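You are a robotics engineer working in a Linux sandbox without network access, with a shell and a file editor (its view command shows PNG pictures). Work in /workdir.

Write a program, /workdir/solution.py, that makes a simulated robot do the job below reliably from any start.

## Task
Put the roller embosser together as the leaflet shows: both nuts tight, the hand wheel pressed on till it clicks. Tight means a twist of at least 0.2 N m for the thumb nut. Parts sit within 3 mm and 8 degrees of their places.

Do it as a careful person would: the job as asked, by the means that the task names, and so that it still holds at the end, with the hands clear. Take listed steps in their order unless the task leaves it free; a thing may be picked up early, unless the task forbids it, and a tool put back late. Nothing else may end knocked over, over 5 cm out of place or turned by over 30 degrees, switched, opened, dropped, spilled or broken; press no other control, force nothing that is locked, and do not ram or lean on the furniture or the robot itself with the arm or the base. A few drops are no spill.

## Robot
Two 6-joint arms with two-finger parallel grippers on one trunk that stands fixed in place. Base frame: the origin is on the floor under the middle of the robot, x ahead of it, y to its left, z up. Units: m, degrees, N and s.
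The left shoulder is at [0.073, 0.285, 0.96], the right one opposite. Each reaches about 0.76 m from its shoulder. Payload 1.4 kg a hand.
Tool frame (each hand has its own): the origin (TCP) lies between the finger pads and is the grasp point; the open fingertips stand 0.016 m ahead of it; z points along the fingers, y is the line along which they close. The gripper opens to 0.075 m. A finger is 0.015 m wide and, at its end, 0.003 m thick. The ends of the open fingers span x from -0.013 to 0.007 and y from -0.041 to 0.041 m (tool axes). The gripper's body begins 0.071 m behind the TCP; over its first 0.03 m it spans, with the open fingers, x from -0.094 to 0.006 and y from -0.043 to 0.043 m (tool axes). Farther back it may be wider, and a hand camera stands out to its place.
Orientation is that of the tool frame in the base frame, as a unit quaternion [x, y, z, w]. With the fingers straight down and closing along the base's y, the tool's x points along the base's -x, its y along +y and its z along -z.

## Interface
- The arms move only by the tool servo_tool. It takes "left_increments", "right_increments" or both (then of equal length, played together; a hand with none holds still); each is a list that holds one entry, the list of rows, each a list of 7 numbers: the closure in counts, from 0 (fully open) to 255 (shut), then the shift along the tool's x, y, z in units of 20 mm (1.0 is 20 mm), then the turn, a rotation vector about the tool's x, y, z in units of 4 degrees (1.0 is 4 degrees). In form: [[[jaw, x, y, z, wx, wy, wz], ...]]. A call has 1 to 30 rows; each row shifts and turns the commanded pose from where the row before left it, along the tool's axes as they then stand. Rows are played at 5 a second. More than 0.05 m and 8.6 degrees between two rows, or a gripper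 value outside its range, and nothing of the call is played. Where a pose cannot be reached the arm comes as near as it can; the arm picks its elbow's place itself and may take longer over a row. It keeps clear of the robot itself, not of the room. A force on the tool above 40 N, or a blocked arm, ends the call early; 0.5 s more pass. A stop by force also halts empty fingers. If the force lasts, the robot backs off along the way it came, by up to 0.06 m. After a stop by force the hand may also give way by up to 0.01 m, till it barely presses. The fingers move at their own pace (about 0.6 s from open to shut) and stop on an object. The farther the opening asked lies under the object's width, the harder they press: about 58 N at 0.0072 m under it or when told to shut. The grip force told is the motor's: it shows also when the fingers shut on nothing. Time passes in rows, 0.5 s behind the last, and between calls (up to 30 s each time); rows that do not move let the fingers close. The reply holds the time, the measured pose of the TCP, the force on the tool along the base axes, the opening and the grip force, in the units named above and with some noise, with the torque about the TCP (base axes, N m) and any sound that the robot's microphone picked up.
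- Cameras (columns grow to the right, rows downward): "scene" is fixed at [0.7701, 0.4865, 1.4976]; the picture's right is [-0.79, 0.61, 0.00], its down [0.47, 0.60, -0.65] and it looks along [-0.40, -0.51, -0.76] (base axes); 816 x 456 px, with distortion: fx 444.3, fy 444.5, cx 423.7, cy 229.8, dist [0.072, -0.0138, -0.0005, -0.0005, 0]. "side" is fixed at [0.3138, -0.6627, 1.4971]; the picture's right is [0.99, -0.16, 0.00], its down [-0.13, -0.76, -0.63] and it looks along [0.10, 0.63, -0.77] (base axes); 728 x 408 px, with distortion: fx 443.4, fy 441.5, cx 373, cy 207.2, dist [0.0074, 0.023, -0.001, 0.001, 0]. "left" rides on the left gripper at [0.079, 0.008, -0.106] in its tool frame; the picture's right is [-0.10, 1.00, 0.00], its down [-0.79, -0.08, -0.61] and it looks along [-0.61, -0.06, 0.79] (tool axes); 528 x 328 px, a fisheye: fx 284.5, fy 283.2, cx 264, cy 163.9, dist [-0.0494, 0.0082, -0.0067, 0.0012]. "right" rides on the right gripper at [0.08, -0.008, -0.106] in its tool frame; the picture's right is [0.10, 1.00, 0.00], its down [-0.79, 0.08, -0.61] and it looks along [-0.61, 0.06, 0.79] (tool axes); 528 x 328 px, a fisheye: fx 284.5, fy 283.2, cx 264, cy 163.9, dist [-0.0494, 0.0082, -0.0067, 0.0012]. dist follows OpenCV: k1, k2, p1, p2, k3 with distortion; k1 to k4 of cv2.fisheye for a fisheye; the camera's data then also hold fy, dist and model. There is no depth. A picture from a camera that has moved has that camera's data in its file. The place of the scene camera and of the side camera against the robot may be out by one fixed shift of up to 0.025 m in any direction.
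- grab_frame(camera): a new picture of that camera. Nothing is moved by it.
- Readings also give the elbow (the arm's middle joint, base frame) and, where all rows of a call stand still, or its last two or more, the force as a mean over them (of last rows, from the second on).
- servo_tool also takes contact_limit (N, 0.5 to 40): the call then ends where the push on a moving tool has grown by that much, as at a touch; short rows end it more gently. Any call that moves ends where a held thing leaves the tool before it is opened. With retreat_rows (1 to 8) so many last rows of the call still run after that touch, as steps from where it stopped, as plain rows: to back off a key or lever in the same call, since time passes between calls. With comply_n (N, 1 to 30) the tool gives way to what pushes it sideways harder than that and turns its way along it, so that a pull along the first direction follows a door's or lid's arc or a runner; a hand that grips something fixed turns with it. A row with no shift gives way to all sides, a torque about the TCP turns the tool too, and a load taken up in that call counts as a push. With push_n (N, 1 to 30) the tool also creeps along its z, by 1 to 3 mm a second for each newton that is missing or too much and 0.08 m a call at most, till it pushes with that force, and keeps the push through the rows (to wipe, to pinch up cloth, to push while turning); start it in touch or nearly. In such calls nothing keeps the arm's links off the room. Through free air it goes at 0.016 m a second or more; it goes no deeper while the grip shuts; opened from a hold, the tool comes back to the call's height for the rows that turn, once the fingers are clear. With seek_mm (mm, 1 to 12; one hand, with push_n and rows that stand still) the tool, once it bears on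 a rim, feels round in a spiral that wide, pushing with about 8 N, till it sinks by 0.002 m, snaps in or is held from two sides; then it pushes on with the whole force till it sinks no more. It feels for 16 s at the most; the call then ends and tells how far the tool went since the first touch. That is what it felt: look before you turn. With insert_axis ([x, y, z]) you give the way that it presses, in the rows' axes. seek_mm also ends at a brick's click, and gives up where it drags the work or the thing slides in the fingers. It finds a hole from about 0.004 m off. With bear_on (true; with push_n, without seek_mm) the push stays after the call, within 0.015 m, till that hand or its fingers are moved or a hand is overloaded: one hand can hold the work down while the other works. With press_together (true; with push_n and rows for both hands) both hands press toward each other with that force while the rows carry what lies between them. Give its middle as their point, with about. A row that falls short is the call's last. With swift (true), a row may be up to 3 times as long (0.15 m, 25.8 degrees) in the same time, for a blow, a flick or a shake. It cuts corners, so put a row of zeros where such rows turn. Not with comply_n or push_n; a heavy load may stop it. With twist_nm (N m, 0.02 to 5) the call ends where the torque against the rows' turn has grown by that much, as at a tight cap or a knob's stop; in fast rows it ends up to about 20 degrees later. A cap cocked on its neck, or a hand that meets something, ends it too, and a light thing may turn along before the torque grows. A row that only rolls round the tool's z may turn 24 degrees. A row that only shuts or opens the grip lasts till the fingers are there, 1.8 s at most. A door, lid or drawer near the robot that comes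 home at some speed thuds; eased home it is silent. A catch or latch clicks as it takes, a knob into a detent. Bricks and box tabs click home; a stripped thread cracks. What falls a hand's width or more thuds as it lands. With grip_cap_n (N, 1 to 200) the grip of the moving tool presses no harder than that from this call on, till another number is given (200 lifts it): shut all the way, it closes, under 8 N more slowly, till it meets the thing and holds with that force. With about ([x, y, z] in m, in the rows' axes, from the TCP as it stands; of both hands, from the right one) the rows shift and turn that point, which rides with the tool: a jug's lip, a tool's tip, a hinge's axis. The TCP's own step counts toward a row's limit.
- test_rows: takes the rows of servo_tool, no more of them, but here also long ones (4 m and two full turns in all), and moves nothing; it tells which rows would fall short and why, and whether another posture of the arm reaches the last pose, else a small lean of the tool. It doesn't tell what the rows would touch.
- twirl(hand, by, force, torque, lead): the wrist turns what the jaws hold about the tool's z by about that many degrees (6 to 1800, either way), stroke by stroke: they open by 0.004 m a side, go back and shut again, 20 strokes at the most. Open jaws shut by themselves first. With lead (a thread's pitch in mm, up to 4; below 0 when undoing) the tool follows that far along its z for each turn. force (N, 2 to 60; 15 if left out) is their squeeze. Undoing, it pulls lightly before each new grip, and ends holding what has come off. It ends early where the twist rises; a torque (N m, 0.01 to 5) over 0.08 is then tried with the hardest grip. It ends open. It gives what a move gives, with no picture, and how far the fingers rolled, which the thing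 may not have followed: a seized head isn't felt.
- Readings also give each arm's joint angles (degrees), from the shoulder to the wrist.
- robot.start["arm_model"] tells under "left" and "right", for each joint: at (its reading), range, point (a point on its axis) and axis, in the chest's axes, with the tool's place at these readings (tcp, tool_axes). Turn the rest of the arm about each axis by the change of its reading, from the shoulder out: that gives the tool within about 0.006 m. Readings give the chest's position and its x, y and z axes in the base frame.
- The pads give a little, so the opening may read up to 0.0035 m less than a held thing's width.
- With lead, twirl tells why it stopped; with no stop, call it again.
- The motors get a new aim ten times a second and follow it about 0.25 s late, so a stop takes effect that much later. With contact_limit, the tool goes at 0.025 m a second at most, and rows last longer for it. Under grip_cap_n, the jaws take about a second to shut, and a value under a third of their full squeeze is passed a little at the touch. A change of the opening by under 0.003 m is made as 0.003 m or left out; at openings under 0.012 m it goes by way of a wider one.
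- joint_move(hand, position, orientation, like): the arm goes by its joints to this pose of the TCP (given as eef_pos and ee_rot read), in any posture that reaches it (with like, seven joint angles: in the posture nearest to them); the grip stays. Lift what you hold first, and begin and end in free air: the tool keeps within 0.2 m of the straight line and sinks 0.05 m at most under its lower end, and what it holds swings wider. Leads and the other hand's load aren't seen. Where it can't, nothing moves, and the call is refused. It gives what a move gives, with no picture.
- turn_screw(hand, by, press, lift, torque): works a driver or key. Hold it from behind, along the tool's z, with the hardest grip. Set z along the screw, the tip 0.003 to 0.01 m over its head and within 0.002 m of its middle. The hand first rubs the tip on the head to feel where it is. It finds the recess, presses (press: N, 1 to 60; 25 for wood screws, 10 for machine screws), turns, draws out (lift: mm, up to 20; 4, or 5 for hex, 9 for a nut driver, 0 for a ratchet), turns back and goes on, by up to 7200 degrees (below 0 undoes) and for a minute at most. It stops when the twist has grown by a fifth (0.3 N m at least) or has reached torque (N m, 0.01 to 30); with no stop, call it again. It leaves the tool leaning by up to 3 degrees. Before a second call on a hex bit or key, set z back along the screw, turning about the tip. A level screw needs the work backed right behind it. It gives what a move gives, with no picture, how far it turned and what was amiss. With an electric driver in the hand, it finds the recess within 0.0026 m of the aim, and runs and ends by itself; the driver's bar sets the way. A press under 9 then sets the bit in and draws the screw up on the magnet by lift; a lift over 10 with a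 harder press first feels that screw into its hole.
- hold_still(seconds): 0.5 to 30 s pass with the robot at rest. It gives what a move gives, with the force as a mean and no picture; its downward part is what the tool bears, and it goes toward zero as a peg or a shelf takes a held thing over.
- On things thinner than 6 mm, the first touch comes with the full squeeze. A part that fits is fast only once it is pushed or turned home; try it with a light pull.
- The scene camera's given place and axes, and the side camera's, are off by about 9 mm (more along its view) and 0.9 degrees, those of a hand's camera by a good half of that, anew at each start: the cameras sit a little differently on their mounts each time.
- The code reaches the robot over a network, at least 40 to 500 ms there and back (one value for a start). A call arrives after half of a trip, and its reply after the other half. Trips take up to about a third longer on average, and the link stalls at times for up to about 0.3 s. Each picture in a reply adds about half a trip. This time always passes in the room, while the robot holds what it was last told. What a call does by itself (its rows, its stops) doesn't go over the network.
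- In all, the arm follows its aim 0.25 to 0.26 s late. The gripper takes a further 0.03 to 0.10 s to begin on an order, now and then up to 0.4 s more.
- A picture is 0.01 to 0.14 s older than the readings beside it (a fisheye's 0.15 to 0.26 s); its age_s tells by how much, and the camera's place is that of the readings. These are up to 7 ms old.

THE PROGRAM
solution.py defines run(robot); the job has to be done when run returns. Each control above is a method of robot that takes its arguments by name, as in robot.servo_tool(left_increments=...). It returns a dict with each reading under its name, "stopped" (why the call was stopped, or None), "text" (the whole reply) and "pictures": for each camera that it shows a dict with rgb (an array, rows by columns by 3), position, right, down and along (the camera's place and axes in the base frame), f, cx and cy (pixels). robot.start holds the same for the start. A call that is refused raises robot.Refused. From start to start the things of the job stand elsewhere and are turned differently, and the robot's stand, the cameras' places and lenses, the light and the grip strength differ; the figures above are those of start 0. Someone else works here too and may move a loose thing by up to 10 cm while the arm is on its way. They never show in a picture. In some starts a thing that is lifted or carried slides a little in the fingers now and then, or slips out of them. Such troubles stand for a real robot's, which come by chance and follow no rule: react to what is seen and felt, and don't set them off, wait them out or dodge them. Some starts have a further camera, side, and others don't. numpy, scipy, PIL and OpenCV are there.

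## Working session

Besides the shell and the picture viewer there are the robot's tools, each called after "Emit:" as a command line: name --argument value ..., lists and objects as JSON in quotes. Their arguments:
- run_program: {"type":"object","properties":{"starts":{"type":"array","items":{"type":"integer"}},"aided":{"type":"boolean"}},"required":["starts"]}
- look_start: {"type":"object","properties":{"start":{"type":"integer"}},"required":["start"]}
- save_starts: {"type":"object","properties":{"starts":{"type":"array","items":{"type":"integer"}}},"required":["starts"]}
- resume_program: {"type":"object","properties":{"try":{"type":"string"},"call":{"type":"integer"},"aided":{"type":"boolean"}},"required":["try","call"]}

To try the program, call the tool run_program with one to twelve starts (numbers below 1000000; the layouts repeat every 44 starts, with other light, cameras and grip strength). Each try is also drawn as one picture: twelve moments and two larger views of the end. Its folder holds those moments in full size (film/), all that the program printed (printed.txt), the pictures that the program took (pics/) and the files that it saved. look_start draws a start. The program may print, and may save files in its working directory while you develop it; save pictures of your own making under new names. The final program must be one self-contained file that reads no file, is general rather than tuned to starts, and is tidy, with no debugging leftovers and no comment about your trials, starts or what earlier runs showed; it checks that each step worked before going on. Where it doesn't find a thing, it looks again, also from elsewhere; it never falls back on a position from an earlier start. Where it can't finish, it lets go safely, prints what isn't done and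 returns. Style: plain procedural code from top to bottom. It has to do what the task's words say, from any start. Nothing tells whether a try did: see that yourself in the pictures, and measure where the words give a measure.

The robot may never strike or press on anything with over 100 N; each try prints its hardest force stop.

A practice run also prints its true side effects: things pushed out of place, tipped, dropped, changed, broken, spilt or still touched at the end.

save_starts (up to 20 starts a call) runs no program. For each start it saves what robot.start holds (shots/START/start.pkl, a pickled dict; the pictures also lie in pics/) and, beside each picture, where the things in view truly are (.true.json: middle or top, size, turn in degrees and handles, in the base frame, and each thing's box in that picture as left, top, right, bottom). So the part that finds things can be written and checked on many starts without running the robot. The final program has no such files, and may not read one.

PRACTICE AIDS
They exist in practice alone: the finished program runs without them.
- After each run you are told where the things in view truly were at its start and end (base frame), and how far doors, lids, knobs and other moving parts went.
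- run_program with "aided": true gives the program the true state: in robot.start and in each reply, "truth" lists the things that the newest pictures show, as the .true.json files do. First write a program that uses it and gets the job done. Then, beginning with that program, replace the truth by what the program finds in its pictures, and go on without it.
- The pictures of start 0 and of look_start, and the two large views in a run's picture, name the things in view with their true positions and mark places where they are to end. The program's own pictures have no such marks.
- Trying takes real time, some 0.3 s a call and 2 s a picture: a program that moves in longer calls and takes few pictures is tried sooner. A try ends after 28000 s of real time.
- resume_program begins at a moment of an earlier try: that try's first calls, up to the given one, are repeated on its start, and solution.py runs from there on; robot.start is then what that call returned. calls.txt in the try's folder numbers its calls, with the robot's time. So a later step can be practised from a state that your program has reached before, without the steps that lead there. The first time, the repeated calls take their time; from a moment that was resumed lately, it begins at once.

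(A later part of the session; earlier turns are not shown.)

```bash
cd /workdir && cat tools/live.py tools/hooks.py tools/vw.py tools/ed.py tools/lib.py tools/off.py; cat scratch/p3.py; ls runs | tail -20
```

```text
# helpers for test programs that run on the robot
import sys; sys.path[:0]=['/workdir/tools']
from lib import *
exec(compile(src(),'SRC','exec'))
from sheet import sheet
np.set_printoptions(suppress=True,precision=2,linewidth=200)
U=np.array([1000]*3+[57.3]*3)
NAME={'embosser frame':'frame','half bearing':'half','double bearing':'double','spring pad':'pad','rubber roller':'rubber','flower roller':'flower','top bridge':'bridge','feed plate':'feed','thumb nut':'nut','hand wheel':'wheel'}
G={'calls':0,'truth':None,'log':None}
def log(*a):
    if G['log'] is None: G['log']=open('log.txt','w')
    print(f"[{G['calls']}]",*a,file=G['log'],flush=True)
class Proxy:
    def __init__(s,r): s.r=r;s.start=r.start;s.Refused=r.Refused;G.update(calls=0,log=None,truth=r.start.get('truth'))
    def __getattr__(s,n):
        def call(**k):
            G['calls']+=1;r=getattr(s.r,n)(**k);G['last']=r
            if r.get('truth'): G['truth']=r['truth']
            if n=='servo_tool':
                for l in r['text'].split('\n'):
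                    if not l.startswith(('time_s','left_','right_','left ','right ','chest','stopped')) and l.strip(): log('NOTE',l[:200])
            if r.get('stopped'): log('STOPPED',n,r['stopped'])
            for l in r['text'].split('\n'):
                if n!='servo_tool' and any(w in l.lower() for w in('sound','heard','click','thud','crack')): log('HEARD',l[:200])
            return r
        return call
def state(cell,arm,tag=''):
    r=cell['reply'];h=arm['hand']
    log(tag,'lag',gap(arm['aim'],arm['read'])*U,'F',r.get(h+'_mean force',r[h+'_wrist_force']),'T',r[h+'_wrist_torque'],'w',arm['opening'],r['stopped'] or '')
def save(cell,name):
    c={k:v for k,v in cell.items() if k not in('robot','reply','grasps','blank view')}
    sh=[(t,t.pop('shape')) for t in cell['things']+[cell[k] for k in('mat','ground','rests','leaflet')]]
    pickle.dump((c,G['calls']),open(f'{name}.pkl','wb'))
    for t,s in sh: t['shape']=s
    log('SAVED',name)
def load(robot,path):
    c,n=pickle.load(open(path,'rb'))
    for t in c['things']+[c[k] for k in('mat','ground','rests','leaflet')]: t['shape']=SHAPES[t['kind']]
    c.update(robot=robot,grasps={})
    for t in c['things']:
        if t['kind'] in('flower','wheel') and not t['seat'] and t['pose'][1,0]>0: t['pose']=t['pose']@turn(Z,180)
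    st=pickle.load(open('/workdir/shots/0/start.pkl','rb'))['pictures']['left'];c['blank view']={'rgb':st['rgb'],'lens':st}
    for t in c['things']: t.setdefault('unsure',False)
    if robot: G['calls']=n;take_in(c,robot.start)
    return c
def drawn(view,things,others=None,s=2,g=0.7):
    im=cv2.resize((255*(view['rgb']/255)**g).astype(np.uint8),None,fx=s,fy=s,interpolation=cv2.INTER_CUBIC)
    for t in things:
        e=edges_of(view,t,*visible_outline(view,t,things if others is None else others))
        for u in e['pixels']: cv2.circle(im,(int(((u[0]+.5)*s-.5)*16),int(((u[1]+.5)*s-.5)*16)),8,(0,255,255),-1,cv2.LINE_AA,4)
    return im
def shot(cell,view,name,things=None):
    cv2.imwrite(f"{G['calls']:03d}_{name}.jpg",drawn(view,things or cell['things'],cell['things'])[:,:,::-1])
def raw(v): return dict(hand=v['arm']['hand'],rgb=v['rgb'],lens=v['lens'],read=v['read'],camera=v['camera'],opening=v['opening'],mount=v['arm']['mount'])
def true_in_frame(kind,near=None):
    T=G['truth'];F=[t for t in T if t['name']=='embosser frame']
    if F: G['F']=shift(*F[0]['centre'])@turn(Z,F[0]['yaw'])@shift(z=-.056)
    return [(apply(inverse(G['F']),t['centre']).round(4)*1000,t['tilt'],t['yaw'],[round(z*1000-749) for z in t['foot_top_z']]) for t in T if NAME.get(t['name'])==kind and np.linalg.norm(apply(inverse(G['F']),t['centre'])[:2])<.125]
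def file_view(cell,path,opening):
    import json
    j=json.load(open(path+'.json'));j['rgb']=cv2.imread(path+'.png')[:,:,::-1].copy()
    return make_view(cell['arms'][path.endswith('right')],j,opening)
def crop(view,things,others=None,r=55,s=4):
    u=project(view['lens'],apply(inverse(view['camera']),things[0]['pose'][:3,3][None]))[0]
    return cv2.getRectSubPix(drawn(view,things,others,s),(2*r*s,2*r*s),(float(u[0]*s),float(u[1]*s)))
def brief(r): return ' | '.join(l for l in r['text'].split('\n') if not l.startswith(('left_','right_','left ','right ','chest')))
exec(compile(open('/workdir/tools/hooks.py').read(),'HOOKS','exec'))
# wraps the program's functions with logging; exec'd in live's namespace
import time as _t, traceback as _tb
def wrap(name):
    def deco(f):
        inner=globals()[name]
        globals()[name]=lambda *a,**k: f(inner,*a,**k)
    return deco
def now(cell): return 't=%.0f'%cell['reply']['time_s']
def keep(cell,view,name):
    things=[{k:v for k,v in t.items() if k!='shape'} for t in cell['things']]
    arm=view['arm'];held=[i for i,t in enumerate(cell['things']) if t is arm['held']]
    a={k:v for k,v in arm.items() if k!='held'}
    pickle.dump(dict(view=raw(view),arm=a,held=held,things=things,mat=cell['mat']['pose'],truth=G['truth']),open(f"{G['calls']:03d}_{name}.view",'wb'))
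def true_near(kind,place,r=25):
    try: return [(p-place[:3,3]*1000,a) for p,a,*b in true_in_frame(kind) if np.linalg.norm(p[:2]-place[:2,3]*1000)<r and abs(p[2]-place[2,3]*1000-35)<45]
    except Exception: return None
@wrap('survey')
def _(f,cell):
    f(cell);log('SURVEY',now(cell),' '.join('%s%.0f'%(t['kind'][:3],100*t['support']) for t in cell['things']),'missing',[k for k in COUNTS if missing(cell,k)]);save(cell,'surveyed')
@wrap('search')
def _(f,cell,kind,near=None):
    log('SEARCH',kind,near,now(cell));f(cell,kind,near);log('SEARCHED',kind,missing(cell,kind),now(cell))
@wrap('bring_frame')
def _(f,cell):
    f(cell);log('FRAME AT',cell['frame']['pose'][:3,3]*1000,heading(cell['frame']['pose'][:3,0]),now(cell));save(cell,'placed')
@wrap('drag')
def _(f,cell,plan):
    log('DRAG',plan['arm']['hand'],len(plan['path']),plan['width'],gap(cell['frame']['pose'],plan['path'][-1])*U);G['loud']=1;f(cell,plan);G['loud']=0;log('dragged, short by',gap(cell['frame']['pose'],plan['path'][-1])*U)
@wrap('fit_frame')
def _(f,cell,view,doubt):
    b=cell['frame']['pose'];r=f(cell,view,doubt);log('fit_frame',r,gap(b,cell['frame']['pose'])*U);shot(cell,view,'frame');return r
@wrap('play')
def _(f,cell,paths,**k):
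    r=f(cell,paths,**k)
    if G.get('loud') or not r: state(cell,paths[0][0],'      ')
    return r
@wrap('plan_move')
def _(f,cell,things,where):
    t=_t.process_time();p=f(cell,things,where)
    log('PLAN',things[0]['kind'],now(cell),'cpu %.1f'%(_t.process_time()-t),p and '%s cost %.0f moves %d rise %.1f open %.0f w %.0f skew %.0f'%(p['arm']['hand'],p['cost'],p['moves'],p['release']['rise']*1000,p['opening']*1000,p['width']*1000,apart(p['skew'],np.eye(4))[1]));return p
@wrap('lay_aside')
def _(f,cell,thing,avoid): log('ASIDE',thing['kind']);f(cell,thing,avoid)
@wrap('refit')
def _(f,cell,view,thing):
    b=thing['pose'];r=f(cell,view,thing);log('hover',r,'%.2f'%thing['support'],gap(b,thing['pose'])*U,'match %.2f'%view['match'],'beyond',view['arm']['beyond']*U);shot(cell,view,'hover_'+thing['kind']);keep(cell,view,'hover_'+thing['kind']);return r
@wrap('take')
def _(f,cell,plan):
    r=f(cell,plan);a=plan['arm'];log('take',r,'w %.1f'%(a['opening']*1000),r and gap(inverse(plan['grasp']),a['in hand'])*U);return r
@wrap('set_down')
def _(f,cell,plan): log('SET DOWN');f(cell,plan)
@wrap('travel')
def _(f,cell,arm,tool,rest=1):
    r=f(cell,arm,tool,rest)
    if not r: log('TRAVEL FAILED',arm['hand'],gap(tool_now(arm),tool)*U)
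    return r
@wrap('look_at_frame')
def _(f,cell,arm,*a):
    b=cell['frame']['pose'];v=f(cell,arm,*a);t=arm['held'];s='look F%.2f'%cell['frame']['support'];name=G.get('tag') or (t['kind'] if t else 'look')
    shot(cell,v,name);keep(cell,v,name);d=gap(b,cell['frame']['pose'])*U
    if t and G.get('place') is not None:
        place=G['place'];log(s,d[[0,1,5]],'P%.2f/%.0f'%(t['support'],t['seen']),'slip',gap(arm['as taken'],arm['in hand'])*U,'at',gap(place,inverse(cell['frame']['pose'])@t['pose'])*U,'true',(true_near(t['kind'],place) or [])[-1:])
    else: log(s,d[[0,1,5]])
    return v
@wrap('put_in')
def _(f,cell,plan,seat_pose,*a):
    G['place']=seat_pose@plan['release']['symmetry'];r=f(cell,plan,seat_pose,*a);G['place']=None;log('put_in',r);return r
@wrap('steer')
def _(f,cell,arm,place,shifts,*a):
    r=f(cell,arm,place,shifts,*a);log('   r%d %5.1f'%(len(shifts),shifts[-1][2]*1000),gap(place,inverse(cell['frame']['pose'])@arm['held']['pose'])*U,cell['reply'][arm['hand']+'_wrist_force']);return r
for _n in ('enter','slide_down','slip_past_collar'):
    def _w(f,*a,_n=_n):
        r=f(*a);log(' ',_n,'%.1f -> %.1f'%(a[3]*1000,r*1000));return r
    wrap(_n)(_w)
@wrap('side_view')
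def _(f,cell,arm,thing):
    G['tag']='check_'+thing['kind'];v=f(cell,arm,thing);G['tag']=None;log('CHECK true',true_near(thing['kind'],thing['seat']['pose']));return v
@wrap('screw_down')
def _(f,cell,nut,*a):
    save(cell,'nut%d'%G['calls']);G['loud']=1;r=f(cell,nut,*a);G['loud']=0;log('SCREWED',r,now(cell));return r
@wrap('press_wheel')
def _(f,cell):
    save(cell,'wheel%d'%G['calls']);G['loud']=1;r=f(cell);G['loud']=0;log('PRESSED',r,now(cell));return r
@wrap('fit_part')
def _(f,cell,place):
    k=[i for i,s in enumerate(SEATS) if s is place or s['name']==place['name'] and np.allclose(s['pose'],place['pose'])][0]
    log('==== SEAT',k,place['name'],now(cell));f(cell,place);save(cell,'s%d'%k)
@wrap('run')
def _(f,robot):
    try: f(Proxy(robot))
    except Exception: t=[l for l in _tb.format_exc().split('\n') if 'SRC' in l or l[:1]!=' '];log('\n'.join(t));print('\n'.join(t[-4:]))
    log('END t=%.0f cpu %.0f'%(G['last']['time_s'] if 'time_s' in G['last'] else -1,_t.process_time()))
from off import *
def load_view(path):
    d=pickle.load(open(path,'rb'));arm=d['arm'];things=d['things']
    for t in things: t['shape']=SHAPES[t['kind']]
    arm['held']=things[d['held'][0]] if d['held'] else None
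    v=dict(d['view'],arm=arm,**edge_images(d['view']['rgb']))
    M=d['mat'];cell=dict(arms=[arm],things=things,mat=make_thing('mat',M),ground=make_thing('ground',M),rests=make_thing('rests',M),leaflet=make_thing('leaflet',M@LEAFLET_ON_MAT),truth=d['truth'])
    cell['frame']=[t for t in things if t['kind']=='frame'][0]
    return cell,v
def nearest(cell,v,kind):
    tool=v['camera']@inverse(v['arm']['mount']);p=apply(tool,(0,0,.05))
    return min((t for t in cell['things'] if t['kind']==kind and not t['seat']),key=lambda t:np.linalg.norm(t['pose'][:3,3]-p))
def true_of(cell,t):
    return min((u for u in cell['truth'] if NAME.get(u['name'])==t['kind']),key=lambda u:np.linalg.norm(t['pose'][:3,3]-u['centre']))
def cut(view,t,things=(),others=None,r=36,s=4):
    u=project(view['lens'],apply(inverse(view['camera']),t['pose'][:3,3][None]))[0]
    return cv2.getRectSubPix(drawn(view,things,others,s),(2*r*s,2*r*s),(float(u[0]*s),float(u[1]*s)))
def label(im,text):
    im=im.copy();cv2.putText(im,text,(2,12),0,.42,(255,255,0),1,cv2.LINE_AA);return im
def grid(ims,cols,name):
    ims=list(ims);ims+= [0*ims[0]]*(-len(ims)%cols)
    cv2.imwrite(name,np.vstack([np.hstack(ims[i:i+cols]) for i in range(0,len(ims),cols)])[:,:,::-1])
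def sub(f,a,b):
    f='/workdir/src/'+f if '/' not in f else f
    s=open(f).read(); assert s.count(a)==1,(f,a,s.count(a)); open(f,'w').write(s.replace(a,b))
def redef(f,name,new):
    """replace the top-level function `name`"""
    import re
    f='/workdir/src/'+f if '/' not in f else f
    s=open(f).read(); m=re.search(r'^def '+name+r'\(.*?(?=\n\n\n|\Z)',s,re.S|re.M); assert m,name
    end='\n' if m.end()==len(s) else ''
    open(f,'w').write(s[:m.start()]+new.strip('\n')+end+s[m.end():])
import glob,pickle,sys,os,time
def src(*names):
    g={}
    code=''.join(open(f).read() for f in sorted(glob.glob('/workdir/src/*.py')) if not names or os.path.basename(f)[0] in names)
    return code
# offline helpers
import sys; sys.path[:0]=['/workdir/tools']
from lib import *
exec(src())
from sheet import sheet
from truth import things as truth_of
np.set_printoptions(suppress=True,precision=2,linewidth=200)
U=np.array([1000]*3+[57.3]*3)
NAME={'embosser frame':'frame','half bearing':'half','double bearing':'double','spring pad':'pad','rubber roller':'rubber','flower roller':'flower','top bridge':'bridge','feed plate':'feed','thumb nut':'nut','hand wheel':'wheel'}
def drawn(view,things,others=None,s=2,g=0.7):
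    im=cv2.resize((255*(view['rgb']/255)**g).astype(np.uint8),None,fx=s,fy=s,interpolation=cv2.INTER_CUBIC)
    for t in things:
        e=edges_of(view,t,*visible_outline(view,t,things if others is None else others))
        for u in e['pixels']: cv2.circle(im,(int(((u[0]+.5)*s-.5)*16),int(((u[1]+.5)*s-.5)*16)),8,(0,255,255),-1,cv2.LINE_AA,4)
    return im
def load_survey(path):
    R,A,T=pickle.load(open(path,'rb'))
    for a in A: a.update(error=usual_error(a),mount=a['given mount'],held=None,beyond=np.zeros(6));a['error weights']=first_error_weights(a)
    V=[]
    for r in R:
        v=dict(r,arm=A[r['hand']=='right'],**edge_images(r['rgb']));v['camera']=expected_camera(v);V.append(v)
    return {'arms':A,'things':[],'fixed':[]},V
def report(cell,s,T=None):
    T=T or truth_of(s);mat=cell['mat'];T0=truth_of(s%44)
    w=[t for t in T0 if t['name']=='hand wheel'][0];M=shift(*w['centre'])@turn(Z,w['yaw']+180)@shift(-.026,.19,-.024);C=M@inverse(mat['pose']);out=[]
    for kind,n in COUNTS.items():
        F=[f for f in cell['things'] if f['kind']==kind];o=kind[:3]
        for f in F:
            c=apply(C@f['pose'],{'frame':(0,0,.056),'rubber':(.0095,0,0)}.get(kind,(0,0,0)))
            t=min((t for t in T if NAME.get(t['name'])==kind),key=lambda t:np.linalg.norm(c-t['centre']));d=np.linalg.norm(c-t['centre'])*1000
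            tilt=angle_between(f['pose'][:3,2],Z);dt=abs(tilt-t['tilt'])
            if kind in('rubber','flower','wheel'): dt=0
            if kind=='frame': dt=abs((heading(f['pose'][:3,0])-t['yaw']+180)%360-180)
            if kind in('double','pad','nut'): dt=min(dt,abs(180-tilt-t['tilt']))
            o+=f" {f['support']*100:.0f}"+(f"!!({d:.0f},{tilt:.0f}|{t['tilt']})" if d>4 or dt>8 else '')
        if len(F)<n: o+=' !!MISSING'
        out.append(o)
    return f"mat {mat['support']:.2f} {gap(M,mat['pose'])[:3]*1000} "+' '.join(out)
def truth_cell(s):
    """a cell with true poses and nominal arms"""
    T=truth_of(s);w=[t for t in T if t['name']=='hand wheel'][0];M=shift(*w['centre'])@turn(Z,w['yaw']+180)@shift(-.026,.19,-.024)
    st=pickle.load(open(f'/workdir/shots/{s}/start.pkl','rb'))
    cell=make_cell(type('R',(),{'start':st}))
    cell['mat']=make_thing('mat',M);cell.update(ground=make_thing("ground",M),rests=make_thing("rests",M),leaflet=make_thing("leaflet",M@LEAFLET_ON_MAT))
    for t in T:
        k=NAME.get(t['name'])
        if not k: continue
        R=turn(Z,t['yaw']);c=np.array(t['centre'])
        if k in('rubber','flower','wheel'): R=pose(M[:3,:3])@turn(Z,-90)
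        elif t['tilt']==180: R=R@turn(X,180)
        elif abs(t['tilt']-90)<3: R=R@turn(Y,90)
        elif t['tilt']>1:
            b=beyond_mat(cell,c);o=M[:3,b.argmax()];o=o*np.sign(o@(c-M[:3,3]));tl=t['tilt']
            R=turn(np.cross(Z,o),min(tl,180-tl))@R@(turn(X,180) if tl>90 else np.eye(4))
        P=shift(*c)@R@shift(*-np.array({'frame':(0,0,.056),'rubber':(.0095,0,0)}.get(k,(0,0,0))))
        cell['things'].append(make_thing(k,P))
    cell['frame']=[t for t in cell['things'] if t['kind']=='frame'][0]
    return cell
import sys; sys.path[:0]=['/workdir/tools']
from off import *
def clamp(tilt,ty,tz,side=-1,flare=-1):
    z=np.array([0,side*np.sin(np.radians(tilt)),-np.cos(np.radians(tilt))]);y=flare*X;R=np.c_[np.cross(y,z),y,z]
    return pose(R,np.array([92,ty,tz])*MM-.016*z)
C=[clamp(30,31,42),clamp(40,29,42)]
for s in map(int,sys.argv[1:]):
    cell=truth_cell(s);F=cell['frame'];t0=time.time()
    goal=working_place(cell);o=f"{s} {(goal[:2,3]*1000).round()} "
    for _ in range(5):
        path=frame_path(F['pose'],goal)
        if len(path)<3: break
        for t in [t for t in cell['things'] if t['kind'] in SMALL and in_the_way(t,path)]:
            p=plan_aside(cell,t,[make_thing('frame',x) for x in path[::-6]])
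            o+=f"aside {t['kind']} "+(f"{p['cost']:.0f} " if p else 'NONE ')
            if p: t['pose']=p['release']['pose']
        p=plan_drag(cell,path)
        if not p: o+='NODRAG ';break
        o+=f"{p['arm']['hand'][0]}{len(p['path'])}/{len(path)} ";F['pose']=p['path'][-1]
    o+=f'{time.time()-t0:.0f}s |';t0=time.time()
    for S in SEATS:
        t1=time.time();L=[t for t in cell['things'] if t['kind']==S['kind'] and not t['seat']]
        p=plan_move(cell,L,F['pose']@S['pose']);t=p['thing'] if p else L[0]
        o+=f" {S['kind'][:2]}"+(f"{p['arm']['hand'][0].upper()}{p['cost']:.0f}"+'*'*(p['moves']-1)+'~'*int(apart(p['skew'],np.eye(4))[1]/11) if p else 'NONE')+(f'({time.time()-t1:.0f}s)' if time.time()-t1>4 else '')
        t['pose']=F['pose']@S['pose'];t['seat']=S
    o+=' | strokes '+str([max(len(stroke_for(a,(F['pose']@S['pose'])[:3,3])) for a in cell['arms'])*5-5 for S in SEATS[11:13]])
    o+=' clamp %.0f'%max(joint_room(a,F['pose']@c) for a in cell['arms'] for c in C)
    print(o,f'{time.time()-t0:.0f}s',flush=True)
020_start32
021_start32
022_start32
023_start32
024_start32
025_start32
026_start32
027_start2
027_start5
027_start7
027_start8
028_start7
029_start2
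029_start5
029_start7
029_start8
030_start2
030_start8
031_start2
032_start8
```

```bash
cd /workdir && grep -v '   r[0-9]' runs/029_start7/log.txt | cut -c1-190 | sed -n '1,400p' | awk 'NR<30 || /SEAT (10|11|12|13|14)/,0' | head -230
```

```text
[24] SURVEY t=33 fra55 bri61 rub42 flo49 fee65 whe62 pad51 pad54 hal52 hal49 hal51 hal55 dou53 dou42 nut81 nut80 missing []
[24] SAVED surveyed
[27] look F0.54 [-0.75 -0.72 -0.02]
[27] DRAG left 33 0.012 [-15.13  35.8    0.    -0.     0.   128.1 ]
[28]        lag [ 0.13  0.37  2.65 -0.36  0.14  0.34] F [2.2, -3.3, 0.1] T [0.03, 0.02, 0.07] w 0.0343 
[29]        lag [ 0.15 -1.53  1.84 -0.39 -0.21  0.  ] F [-0.3, 1.3, 1.6] T [0.05, 0.01, -0.04] w 0.0343 
[30]        lag [ 0.35 -0.73  1.14 -0.22 -0.05  0.17] F [-0.71, 1.25, 0.71] T [0.24, 0.39, 0.13] w 0.012 
[32]        lag [ -1.56  -2.85 -21.45   0.29   0.08  -4.04] F [-6.4, 4.4, -5.5] T [-0.35, -0.34, -0.41] w 0.012 
[33]        lag [  1.83   1.31 -20.55   0.28  -0.06  -3.24] F [10.3, -5.1, -5.7] T [-0.44, 0.27, -0.6] w 0.012 
[34]        lag [ 1.97 -0.39  1.18 -0.22 -0.34 -0.07] F [-2.8, 2.4, 1.8] T [0.23, 0.03, -0.02] w 0.012 
[35]        lag [ 0.67 -0.29  1.48 -0.03 -0.16 -0.07] F [-0.07, 0.21, 0.18] T [0.01, -0.02, -0.02] w 0.0338 
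[36]        lag [-0.04 -0.15  2.2  -0.19 -0.44 -0.18] F [-0.4, 1.2, -0.8] T [-0.04, -0.02, -0.02] w 0.0338 
[36] dragged, short by [-2.93 -3.86  0.    0.06 -0.02  0.05]
[38] fit_frame True [ 2.37  1.59 -0.    0.01  0.   -0.9 ]
[38] FRAME AT [383.72  46.79 748.07] 121.0533177524733 t=81
[38] SAVED placed
[38] ==== SEAT 0 lower half bearing t=81
[38] PLAN half t=81 cpu 0.3 right cost 18 moves 1 rise 9.8 open 33 w 19 skew 0
[41] hover True 0.52 [ 0.05  0.04 -0.05  0.    0.01  0.48] match 0.67 beyond [-0.59 -1.48  0.7   0.18 -0.01 -0.16]
[48] take True w 18.5 [0.11 0.   0.4  0.   0.13 0.  ]
[50] look F0.57 [-0.53  1.17  0.08] P0.45/410 slip [-1.45  0.18 -0.13  0.29  0.51 -0.13] at [-4.2  -0.99 87.93  0.38  0.27 -0.3 ] true []
[55]   enter 71.0 -> 67.1
[59]   slide_down 9.8 -> 6.9
[61] put_in True
[63] look F0.44 [ 1.25 -0.56 -0.09]
[63] CHECK true [(array([ 0.6, -0.1,  0. ]), 0)]
[63] SAVED s0
[63] ==== SEAT 1 lower half bearing t=116
[63] PLAN half t=116 cpu 0.1 right cost 25 moves 1 rise 15.0 open 33 w 19 skew 0
[65] hover True 0.56 [ 0.16  0.51  0.56 -0.   -0.   -0.53] match 0.73 beyond [-0.61  0.01  0.58 -0.01 -0.03  0.04]
[70] take True w 18.2 [-0.21  0.    0.1   0.   -0.06  0.  ]
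[72] look F0.51 [-0.33  0.31 -0.15] P0.41/418 slip [-0.43  0.09  0.37 -0.07  1.96 -0.22] at [ 1.07  0.62 86.2   2.63 -0.57  0.67] true []
[78]   enter 71.0 -> 67.6
[81]   slide_down 15.0 -> 15.2
[83] put_in True
[85] look F0.46 [ 0.9  -0.07  0.48]
[85] CHECK true [(array([-0.6,  0.1,  0. ]), 0)]
[85] SAVED s1
[85] ==== SEAT 2 rubber roller t=148
[85] PLAN rubber t=148 cpu 0.4 left cost 21 moves 1 rise 0.0 open 39 w 30 skew 0
[88] hover True 0.49 [ 0.57  0.28 -0.61 -0.03  0.    0.3 ] match 0.74 beyond [-0.47 -0.19 -0.44  0.04  0.03  0.08]
[94] take True w 29.0 [0.52 0.   0.19 0.   0.04 0.  ]
[96] look F0.54 [-1.3  -0.66 -0.49] P0.54/708 slip [-0.05 -0.04  0.51  0.    1.53  0.13] at [ 0.6  -1.56 75.23  0.14 -2.26  0.88] true [(array([ 9.8, -1.2, 75. ]), 89)]
[100] look F0.43 [0.88 0.22 0.17] P0.49/701 slip [-0.28 -0.03  0.44  0.    1.13  0.12] at [-1.26  0.53 24.71 -0.06  1.33 -0.46] true [(array([ 8.6,  0.7, 24. ]), 92)]
[105]   enter 5.0 -> 2.2
[106]   slide_down 0.0 -> 1.4
[108] put_in True
[110] look F0.53 [-0.8  -0.22 -0.01]
[110] CHECK true [(array([ 8.1, -0.2,  2. ]), 92)]
[110] SAVED s2
[110] ==== SEAT 3 double bearing t=186
[110] PLAN double t=186 cpu 0.2 right cost 5 moves 1 rise 0.5 open 33 w 19 skew 0
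[113] hover True 0.68 [-0.19  0.21 -0.37  0.    0.   -0.17] match 0.68 beyond [-0.32 -1.39  0.57 -0.04 -0.04 -0.18]
[117] take True w 18.5 [ 0.5   0.   -0.44  0.    0.1   0.  ]
[119] look F0.54 [-0.12  0.59 -0.04] P0.54/510 slip [-0.43  0.06  0.07  0.   -0.4  -0.08] at [-1.87 -0.19 73.14 -1.71 -0.2   0.17] true [(array([-2.1, -0.8, 73. ]), 1)]
[124]   enter 57.0 -> 53.8
[128]   slide_down 0.5 -> -0.0
[128]   slip_past_collar 0.5 -> -0.0
[130] put_in True
[132] look F0.44 [ 0.9  -0.15  0.02]
[132] CHECK true [(array([ 0.6, -0.1,  0. ]), 0)]
[132] SAVED s3
[132] ==== SEAT 4 double bearing t=219
[132] PLAN double t=219 cpu 0.1 left cost 20 moves 1 rise 2.4 open 33 w 19 skew 0
[135] hover True 0.64 [ 0.03  0.74  0.49 -0.01  0.01 -1.23] match 0.56 beyond [ 1.4   1.27 -0.9   0.05 -0.22  0.14]
[141] take True w 18.5 [-0.88  0.   -1.79  0.   -0.31  0.  ]
[143] look F0.48 [-0.06  0.96  0.02] P0.56/609 slip [-0.13  0.28 -1.21 -0.19  0.26  0.4 ] at [-0.94 -0.43 74.24  0.6  -0.37 -0.23] true [(array([-0.8, -2.1, 73. ]), 0)]
[150]   enter 57.0 -> 48.9
[154]   slide_down 2.4 -> 4.3
[155]   slip_past_collar 2.4 -> 4.4
[157] put_in True
[159] look F0.52 [-0.62 -0.39 -0.09]
[159] CHECK true [(array([ 0.3, -0.4,  0. ]), 0)]
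[159] SAVED s4
[159] ==== SEAT 5 flower roller t=265
[159] PLAN flower t=265 cpu 0.3 left cost 32 moves 1 rise 0.0 open 36 w 30 skew 0
[161] hover True 0.61 [-0.09  0.38  0.53 -0.04  0.    0.01] match 0.85 beyond [-0.32 -1.74 -0.6  -0.    0.   -0.14]
[167] take True w 29.3 [ 0.02  0.   -0.85  0.   -0.04  0.  ]
[169] look F0.65 [ 0.16 -1.33 -0.08] P0.53/709 slip [0.97 0.09 0.27 0.   0.34 0.06] at [ 1.31 -0.96 43.69  0.12 -0.56  0.15] true [(array([ 0.9, -0.5, 43. ]), 90)]
[173] look F0.62 [-0.4  -0.23  0.04] P0.56/709 slip [0.97 0.12 0.19 0.   0.35 0.11] at [-0.23  0.84 22.75  0.19  0.29 -0.14] true [(array([-0.3,  1.4, 23. ]), 91)]
[179]   enter 5.0 -> 0.7
[179]   slide_down 0.0 -> 0.7
[181] put_in True
[183] look F0.60 [-0.6   1.05  0.04]
[183] CHECK true [(array([0., 0., 0.]), 90)]
[183] SAVED s5
[183] ==== SEAT 6 upper half bearing t=298
[183] PLAN half t=298 cpu 0.2 right cost 10 moves 1 rise 3.0 open 33 w 19 skew 0
[186] hover True 0.61 [ 0.02  0.28  0.04  0.   -0.   -0.02] match 0.91 beyond [ 0.08 -1.15 -0.49 -0.02 -0.07 -0.17]
[193] take True w 18.5 [0.14 0.   0.51 0.   0.18 0.  ]
[195] look F0.54 [0.92 0.07 0.04] P0.44/307 slip [-0.1  -0.1   0.43 -0.37  1.01 -0.42] at [ 0.53  2.91 40.74  0.6  -0.48  0.69] true [(array([ 0.8,  2.1, 40. ]), 180)]
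[199]   enter 27.0 -> 24.5
[201]   slide_down 3.0 -> 4.4
[202]   slip_past_collar 3.0 -> 2.4
[204] put_in True
[206] look F0.54 [-0.36  0.79  0.09]
[206] CHECK true [(array([-0.8, -0.5,  0. ]), 180)]
[206] SAVED s6
[206] ==== SEAT 7 upper half bearing t=330
[206] PLAN half t=330 cpu 0.1 right cost 13 moves 1 rise 3.2 open 33 w 19 skew 0
[208] hover True 0.58 [ 0.08  0.84  0.29 -0.   -0.    0.48] match 0.64 beyond [-1.37  0.36  1.09  0.06  0.18  0.09]
[215] take True w 18.5 [ 0.61  0.   -0.67  0.    0.07  0.  ]
[217] look F0.46 [ 1.32 -1.03 -0.13] P0.28/319 slip [-0.52  0.   -0.38  0.37  3.2  -0.53] at [ 1.26  0.46 40.06  3.53  0.52  0.71] true [(array([ 0.3, -0.4, 39. ]), 180)]
[220] look F0.46 [-0.63  1.46 -0.26] P0.31/326 slip [-0.41  0.07 -0.47  0.29  2.83 -0.92] at [-1.86  0.59 33.27  0.01 -0.1   0.69] true [(array([-1.6, -1.6, 32. ]), 177)]
[227]   enter 27.0 -> 23.5
[228]   slide_down 3.2 -> 4.5
[229]   slip_past_collar 3.2 -> 4.8
[231] put_in True
[233] look F0.52 [-0.67 -0.72  0.46]
[233] CHECK true [(array([ 0.3, -0.4,  0. ]), 180)]
[233] SAVED s7
[233] ==== SEAT 8 spring pad t=364
[233] PLAN pad t=364 cpu 0.2 right cost 9 moves 1 rise 2.7 open 33 w 19 skew 0
[235] hover True 0.64 [0.36 0.23 0.71 0.94 1.81 0.29] match 0.82 beyond [-0.17 -1.14  0.3  -0.08  0.08 -0.07]
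[241] take True w 18.5 [-0.89  0.   -2.05  0.   -0.15  0.  ]
[243] look F0.54 [ 0.01 -0.23 -0.15] P0.47/310 slip [0.99 0.04 0.5  0.23 2.51 0.62] at [-0.91 -0.43 30.89  2.53 -0.2  -0.42] true [(array([-0.8, -0.5, 30. ]), 1)]
[249]   enter 13.0 -> 8.7
[250]   slide_down 2.7 -> 4.1
[252] put_in True
[254] look F0.53 [-0.57  0.28  0.01]
[254] CHECK true [(array([-0.8, -0.5,  0. ]), 0)]
[254] SAVED s8
[254] ==== SEAT 9 spring pad t=392
[254] PLAN pad t=392 cpu 0.0 right cost 11 moves 1 rise 0.0 open 33 w 19 skew 0
[256] hover True 0.60 [ 0.23  0.37  0.19 -0.    0.   -0.14] match 0.77 beyond [-1.29 -0.94  0.49  0.03  0.16 -0.01]
[261] take True w 18.2 [0.83 0.   0.28 0.   0.14 0.  ]
[263] look F0.46 [ 1.45 -0.67 -0.01] P0.42/305 slip [-1.38  0.   -0.41  0.08  3.44 -0.33] at [ 1.26  1.35 27.17  3.76  0.17  0.34] true [(array([ 1.6, -0.1, 25. ]), 0)]
[266] look F0.45 [-0.24  1.21 -0.21] P0.40/285 slip [-1.46 -0.03 -0.36  0.29  3.61 -0.41] at [-2.28  1.04 20.58 -0.07  0.14  0.28] true [(array([-2.5, -1.1, 19. ]), 3)]
[272]   enter 13.0 -> 11.0
[273]   slide_down 0.0 -> 1.1
[275] put_in True
[277] look F0.54 [ 1.31 -0.5   0.75]
[277] CHECK true [(array([-0.6,  0.1,  0. ]), 0)]
[277] SAVED s9
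[277] ==== SEAT 10 top bridge t=423
[277] PLAN bridge t=423 cpu 0.1 left cost 9 moves 1 rise 0.0 open 38 w 24 skew 0
[280] hover True 0.86 [ 0.97  0.38  0.53  0.5   1.27 -0.28] match 0.82 beyond [-0.44  0.23  0.1  -0.01  0.04 -0.07]
[287] take True w 23.3 [ 0.17  0.    1.43  0.   -0.12  0.  ]
[289] look F0.71 [-0.75 -0.87 -0.35] P0.59/659 slip [ 1.81  0.16  0.44 -0.01 -0.3  -0.45] at [ 1.2  -1.28 27.13  0.34  0.08  0.79] true [(array([ 0.4, -1.4, 27. ]), 0)]
[294]   enter 16.0 -> 13.2
[295]   slide_down 0.0 -> 0.3
[297] put_in True
[299] look F0.59 [-1.14 -1.3  -0.04]
[299] CHECK true [(array([ 0.9, -0.5,  0. ]), 0)]
[299] SAVED s10
[299] ==== SEAT 11 thumb nut t=456
[299] PLAN nut t=456 cpu 0.3 right cost 13 moves 1 rise 0.0 open 40 w 26 skew 0
[302] hover True 0.71 [ 0.21 -0.07  0.3  -0.    0.01  0.13] match 0.73 beyond [ 0.03 -1.35  0.57 -0.02  0.05 -0.08]
[307] take True w 23.3 [-0.42  0.   -1.11  0.   -0.19  0.  ]
[309] look F0.68 [-0.41  1.58 -0.06] P0.46/196 slip [ 0.22 -0.1  -0.52 -0.04  0.18  0.  ] at [-4.13  1.02 27.76 -0.07  0.03  0.04] true [(array([-5.9,  0.3, 26. ]), 0)]
[316]   enter 10.0 -> 7.5
[317]   slide_down 6.0 -> 7.1
[319] put_in True
[321] look F0.63 [ 1.   -0.06  0.03]
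[321] CHECK true [(array([-0.1,  0.3,  6. ]), 0)]
[321] SAVED nut321
[322]        lag [ 0.65 -1.02  1.36 -0.2  -0.27 -0.13] F [-2.4, -1.1, -0.9] T [0.02, 0.02, -0.01] w 0.0432 
[323] look F0.55 [0.1  1.24 0.13]
[324]        lag [ 1.92 -0.87  3.23  0.08 -0.42 -0.16] F [0.5, 0.3, 2.2] T [-0.02, -0.01, -0.02] w 0.0432 
[325]        lag [ 0.27  0.23  2.13  0.03 -0.04  0.52] F [-3.5, -2.4, 1.0] T [0.05, -0.14, 0.0] w 0.0235 
[326]        lag [ 0.42 -1.87 -0.67 -0.12 -0.04 -0.38] F [-5.2, -3.8, -1.3] T [-0.03, -0.06, -0.04] w 0.0427 
[327]        lag [-0.96  1.02 -1.17 -0.01  0.11  0.35] F [-6.6, -3.8, 0.6] T [0.17, -0.04, 0.06] w 0.0238 
[328]        lag [ 1.42 -2.07  0.83 -0.06 -0.21 -0.14] F [4.6, 3.4, 0.3] T [-0.05, -0.03, -0.02] w 0.0427 
[329]        lag [ 0.61 -1.08 -0.27 -0.12 -0.09  0.36] F [-5.1, -2.9, 0.2] T [0.01, 0.02, 0.05] w 0.0238 
[330]        lag [ 1.52 -2.77 -0.57 -0.02 -0.1  -0.39] F [5.0, 4.4, 0.1] T [-0.04, 0.02, -0.05] w 0.0427 
[331]        lag [-0.19  0.95  0.83  0.01 -0.27  0.8 ] F [6.4, 4.4, 1.0] T [0.04, 0.04, 0.06] w 0.0238 
[332]        lag [ 0.92 -2.17  0.33 -0.09 -0.06  0.03] F [-2.3, -1.2, -0.2] T [0.03, 0.05, -0.05] w 0.0427 
[333]        lag [ 0.   -0.31 -0.07  0.05  0.18  0.09] F [-0.6, 1.0, 0.0] T [0.04, 0.0, 0.06] w 0.0238 
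[334]        lag [ 1.22 -1.47  2.23 -0.   -0.11 -0.14] F [3.5, 0.5, 0.3] T [-0.01, 0.05, -0.01] w 0.0427 
[335]        lag [ 0.    0.34  1.53  0.23 -0.15  0.53] F [6.9, 3.8, 2.2] T [0.0, 0.03, 0.09] w 0.0238 
[336]        lag [ 0.42 -2.07  0.43 -0.21  0.02 -0.27] F [-4.2, -4.9, -1.2] T [0.04, -0.01, -0.02] w 0.0427 
[337]        lag [ 0.    0.07 -0.57  0.14 -0.12  0.27] F [-6.9, -3.5, 0.0] T [0.07, -0.04, 0.09] w 0.0238 
[338]        lag [ 0.62 -2.47  0.83 -0.28  0.06 -0.01] F [-5.4, -4.3, -1.4] T [-0.02, -0.09, -0.04] w 0.0427 
[339]        lag [ 0.1  -0.56  0.43  0.04 -0.07  0.11] F [-0.8, 0.0, -0.3] T [-0.1, 0.02, 0.08] w 0.0238 
[340]        lag [ 0.92 -2.17  0.43 -0.23 -0.25 -0.23] F [6.7, 4.3, 0.1] T [0.03, 0.04, -0.08] w 0.0427 
[341]        lag [-0.25 -0.09 -0.77  0.15  0.16  0.5 ] F [-5.8, -4.3, 0.6] T [0.03, 0.05, 0.03] w 0.0238 
[342]        lag [ 1.52 -2.87  1.73 -0.24 -0.1   0.04] F [-5.8, -4.3, -1.5] T [0.0, -0.05, -0.04] w 0.0427 
[343]        lag [-1.23  2.05  1.63  0.35  0.03  0.36] F [7.7, 7.2, 1.6] T [-0.06, 0.21, 0.06] w 0.0235 
[344]        lag [ 1.52 -2.67  1.23  0.06 -0.01 -0.14] F [-0.5, -0.9, -0.2] T [-0.03, -0.05, -0.03] w 0.0427 
[345]        lag [-0.33 -0.04  0.83  0.03 -0.05  0.36] F [3.3, 2.0, 0.6] T [-0.03, 0.06, 0.07] w 0.0235 
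[346]        lag [ 0.02 -2.47  0.93 -0.04  0.05 -0.13] F [7.0, 4.5, 0.6] T [-0.05, 0.07, -0.04] w 0.0427 
[347]        lag [ 0.53 -1.32 -0.17  0.03 -0.03  0.62] F [-6.6, -5.0, 0.1] T [-0.08, 0.11, 0.08] w 0.0235 
[348]        lag [ 0.42 -2.97  1.33  0.05  0.   -0.3 ] F [-5.8, -3.8, -0.7] T [-0.03, -0.06, -0.07] w 0.0427 
[349] STOPPED servo_tool stopped in row 5 (right hand): the torque grew by the amount asked; the commanded pose is now the measured one
[349]        lag [-0. -0. -0.  0.  0.  0.] F [-0.8, 0.7, 0.2] T [0.03, -0.09, -0.11] w 0.0235 stopped in row 5 (right hand): the torque grew by the amount asked; the commanded pose is now th
[350]        lag [-0.3  0.7  0.   0.   0.   0. ] F [-1.35, -0.51, 0.1] T [0.14, 0.07, 0.0] w 0.023 
[351]        lag [-0.1   0.37  0.1  -0.07 -0.14  2.32] F [1.8, 2.9, 1.1] T [-0.11, 0.22, 0.28] w 0.023 
[352]        lag [-0.15  0.77  0.1  -0.18 -0.26  3.24] F [1.9, 1.6, 0.4] T [-0.13, -0.02, 0.36] w 0.023 
[353]        lag [-0.33  1.05  0.1  -0.43 -0.23  3.59] F [1.7, 1.6, 1.5] T [-0.01, 0.07, 0.45] w 0.023 
[354]        lag [-0.61  1.4   0.1  -0.24 -0.16  4.15] F [1.7, 1.4, 2.2] T [-0.13, -0.07, 0.52] w 0.023 
[355]        lag [-2.31  1.4   0.5  -0.43  0.13  1.58] F [0.98, 0.94, 0.28] T [-0.03, 0.01, 0.07] w 0.0432 
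[356]        lag [-1.08  0.07 -3.41 -0.52  0.26  1.02] F [-0.3, 0.2, -0.1] T [-0.01, -0.01, 0.05] w 0.0432 
[356] SCREWED True t=596
[356] SAVED s11
[356] ==== SEAT 12 thumb nut t=596
[356] PLAN nut t=596 cpu 0.2 right cost 11 moves 1 rise 0.0 open 40 w 26 skew 0
[358] hover True 0.76 [ 0.23  0.24  0.36  0.    0.01 -0.15] match 0.71 beyond [-0.28  0.12  0.31  0.08  0.13  0.09]
[365] take True w 24.7 [-1.2   0.   -0.92  0.   -0.49  0.  ]
[367] look F0.40 [-0.63 -0.29 -0.16] P0.41/203 slip [-0.36 -0.05 -0.33 -0.27  1.11  0.05] at [ 0.93  1.36 24.41  1.31  0.16  0.62] true [(array([ 1.5,  0. , 23. ]), 1)]
[373]   enter 10.0 -> 7.8
[374]   slide_down 6.0 -> 6.5
[376] put_in True
[378] look F0.40 [-0.48  0.28  0.15]
[378] CHECK true [(array([ 0.1, -0.3,  6. ]), 0)]
[378] SAVED nut378
[379]        lag [ 4.84 -1.6  -0.59 -0.24 -0.27  0.46] F [5.1, -0.4, 2.2] T [-0.03, 0.11, 0.04] w 0.0307 
[380]        lag [-0.4   0.61  2.75 -0.52 -0.05 -0.54] F [0.2, 0.7, 0.0] T [-0.02, -0.01, -0.03] w 0.0432 
[381] look F0.43 [-0.23 -0.78 -0.31]
[382]        lag [-0.6  -0.52  3.87 -0.46 -0.04 -0.37] F [4.7, -1.8, 1.0] T [0.09, -0.02, -0.04] w 0.0432 
[383]        lag [ 0.76  0.73  2.01  0.06 -0.19  0.37] F [1.5, 0.7, 0.0] T [-0.09, 0.02, 0.05] w 0.0235 
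[384]        lag [-1.1  -1.02  0.77 -0.24  0.31 -0.63] F [3.7, -2.6, 0.3] T [0.06, 0.02, -0.06] w 0.0427 
[385]        lag [ 1.49  1.57  0.21  0.32 -0.2   0.01] F [3.6, -1.2, -0.6] T [-0.16, 0.01, 0.08] w 0.0235 
[386]        lag [-1.8  -0.92  0.77 -0.09 -0.01 -0.62] F [1.6, -1.8, 0.4] T [-0.01, 0.04, -0.06] w 0.0427 
[387]        lag [ 1.76  1.41  0.31  0.17 -0.14  0.11] F [3.6, -4.3, 0.4] T [0.23, 0.03, 0.07] w 0.0235 
[388]        lag [-3.   -1.62  0.67 -0.19  0.2  -0.62] F [-2.5, 2.6, -1.4] T [-0.03, -0.05, -0.01] w 0.0427 
[389]        lag [ 0.41  0.62  0.91 -0.08 -0.14 -0.1 ] F [4.6, -3.9, 0.7] T [0.15, 0.18, 0.05] w 0.0238 
[390]        lag [-1.2  -1.22  1.07 -0.14  0.1  -0.41] F [2.7, -2.0, 0.3] T [0.02, 0.06, -0.06] w 0.0427 
[391]        lag [0.71 0.92 0.21 0.03 0.17 0.  ] F [1.8, -1.1, 0.2] T [-0.03, -0.2, 0.07] w 0.0235 
[392]        lag [-1.7  -0.62  0.97 -0.14  0.1  -0.41] F [2.7, -1.5, 0.6] T [0.04, 0.04, -0.02] w 0.0427 
[393]        lag [-0.44 -0.33  0.11 -0.18  0.07 -0.15] F [4.1, -1.2, -0.8] T [0.03, 0.03, 0.08] w 0.0235 
[394]        lag [-1.2  -1.12  1.07 -0.04  0.15 -0.62] F [3.4, -1.2, 0.0] T [0.06, 0.05, -0.05] w 0.0427 
[395]        lag [-0.22 -0.17  0.71 -0.28  0.02 -0.15] F [3.5, -3.3, 0.3] T [0.15, 0.12, 0.06] w 0.0238 
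[396]        lag [-2.5  -1.72  0.37  0.02  0.3  -0.52] F [-1.9, 1.6, -0.2] T [-0.07, 0.02, -0.09] w 0.0427 
[397]        lag [ 0.38  0.31  0.01 -0.02  0.27  0.25] F [1.7, -0.9, -0.4] T [-0.08, -0.14, 0.05] w 0.0235 
[398]        lag [-1.1  -0.42 -0.13 -0.09  0.25 -0.52] F [-2.2, 0.7, -1.5] T [-0.07, 0.0, -0.05] w 0.0427 
[399]        lag [-0.1  -0.24 -0.69 -0.23  0.18  0.1 ] F [-1.8, 0.7, -0.4] T [0.04, -0.1, 0.07] w 0.0235 
[400]        lag [-1.2  -0.82  0.97 -0.19  0.2  -0.62] F [2.4, -1.8, -0.5] T [-0.01, 0.03, -0.02] w 0.0427 
[401]        lag [ 0.35  0.08  0.31 -0.08  0.12  0.  ] F [3.5, -5.2, 0.2] T [0.18, 0.13, 0.09] w 0.0235 
[402]        lag [-1.7  -0.82  0.47 -0.04  0.41 -0.26] F [-3.9, 2.4, -0.2] T [-0.02, -0.06, -0.03] w 0.0427 
[403]        lag [-0.32 -0.26 -0.39  0.08  0.06  0.11] F [-1.1, 2.0, 0.9] T [-0.07, -0.02, 0.09] w 0.0235 
```

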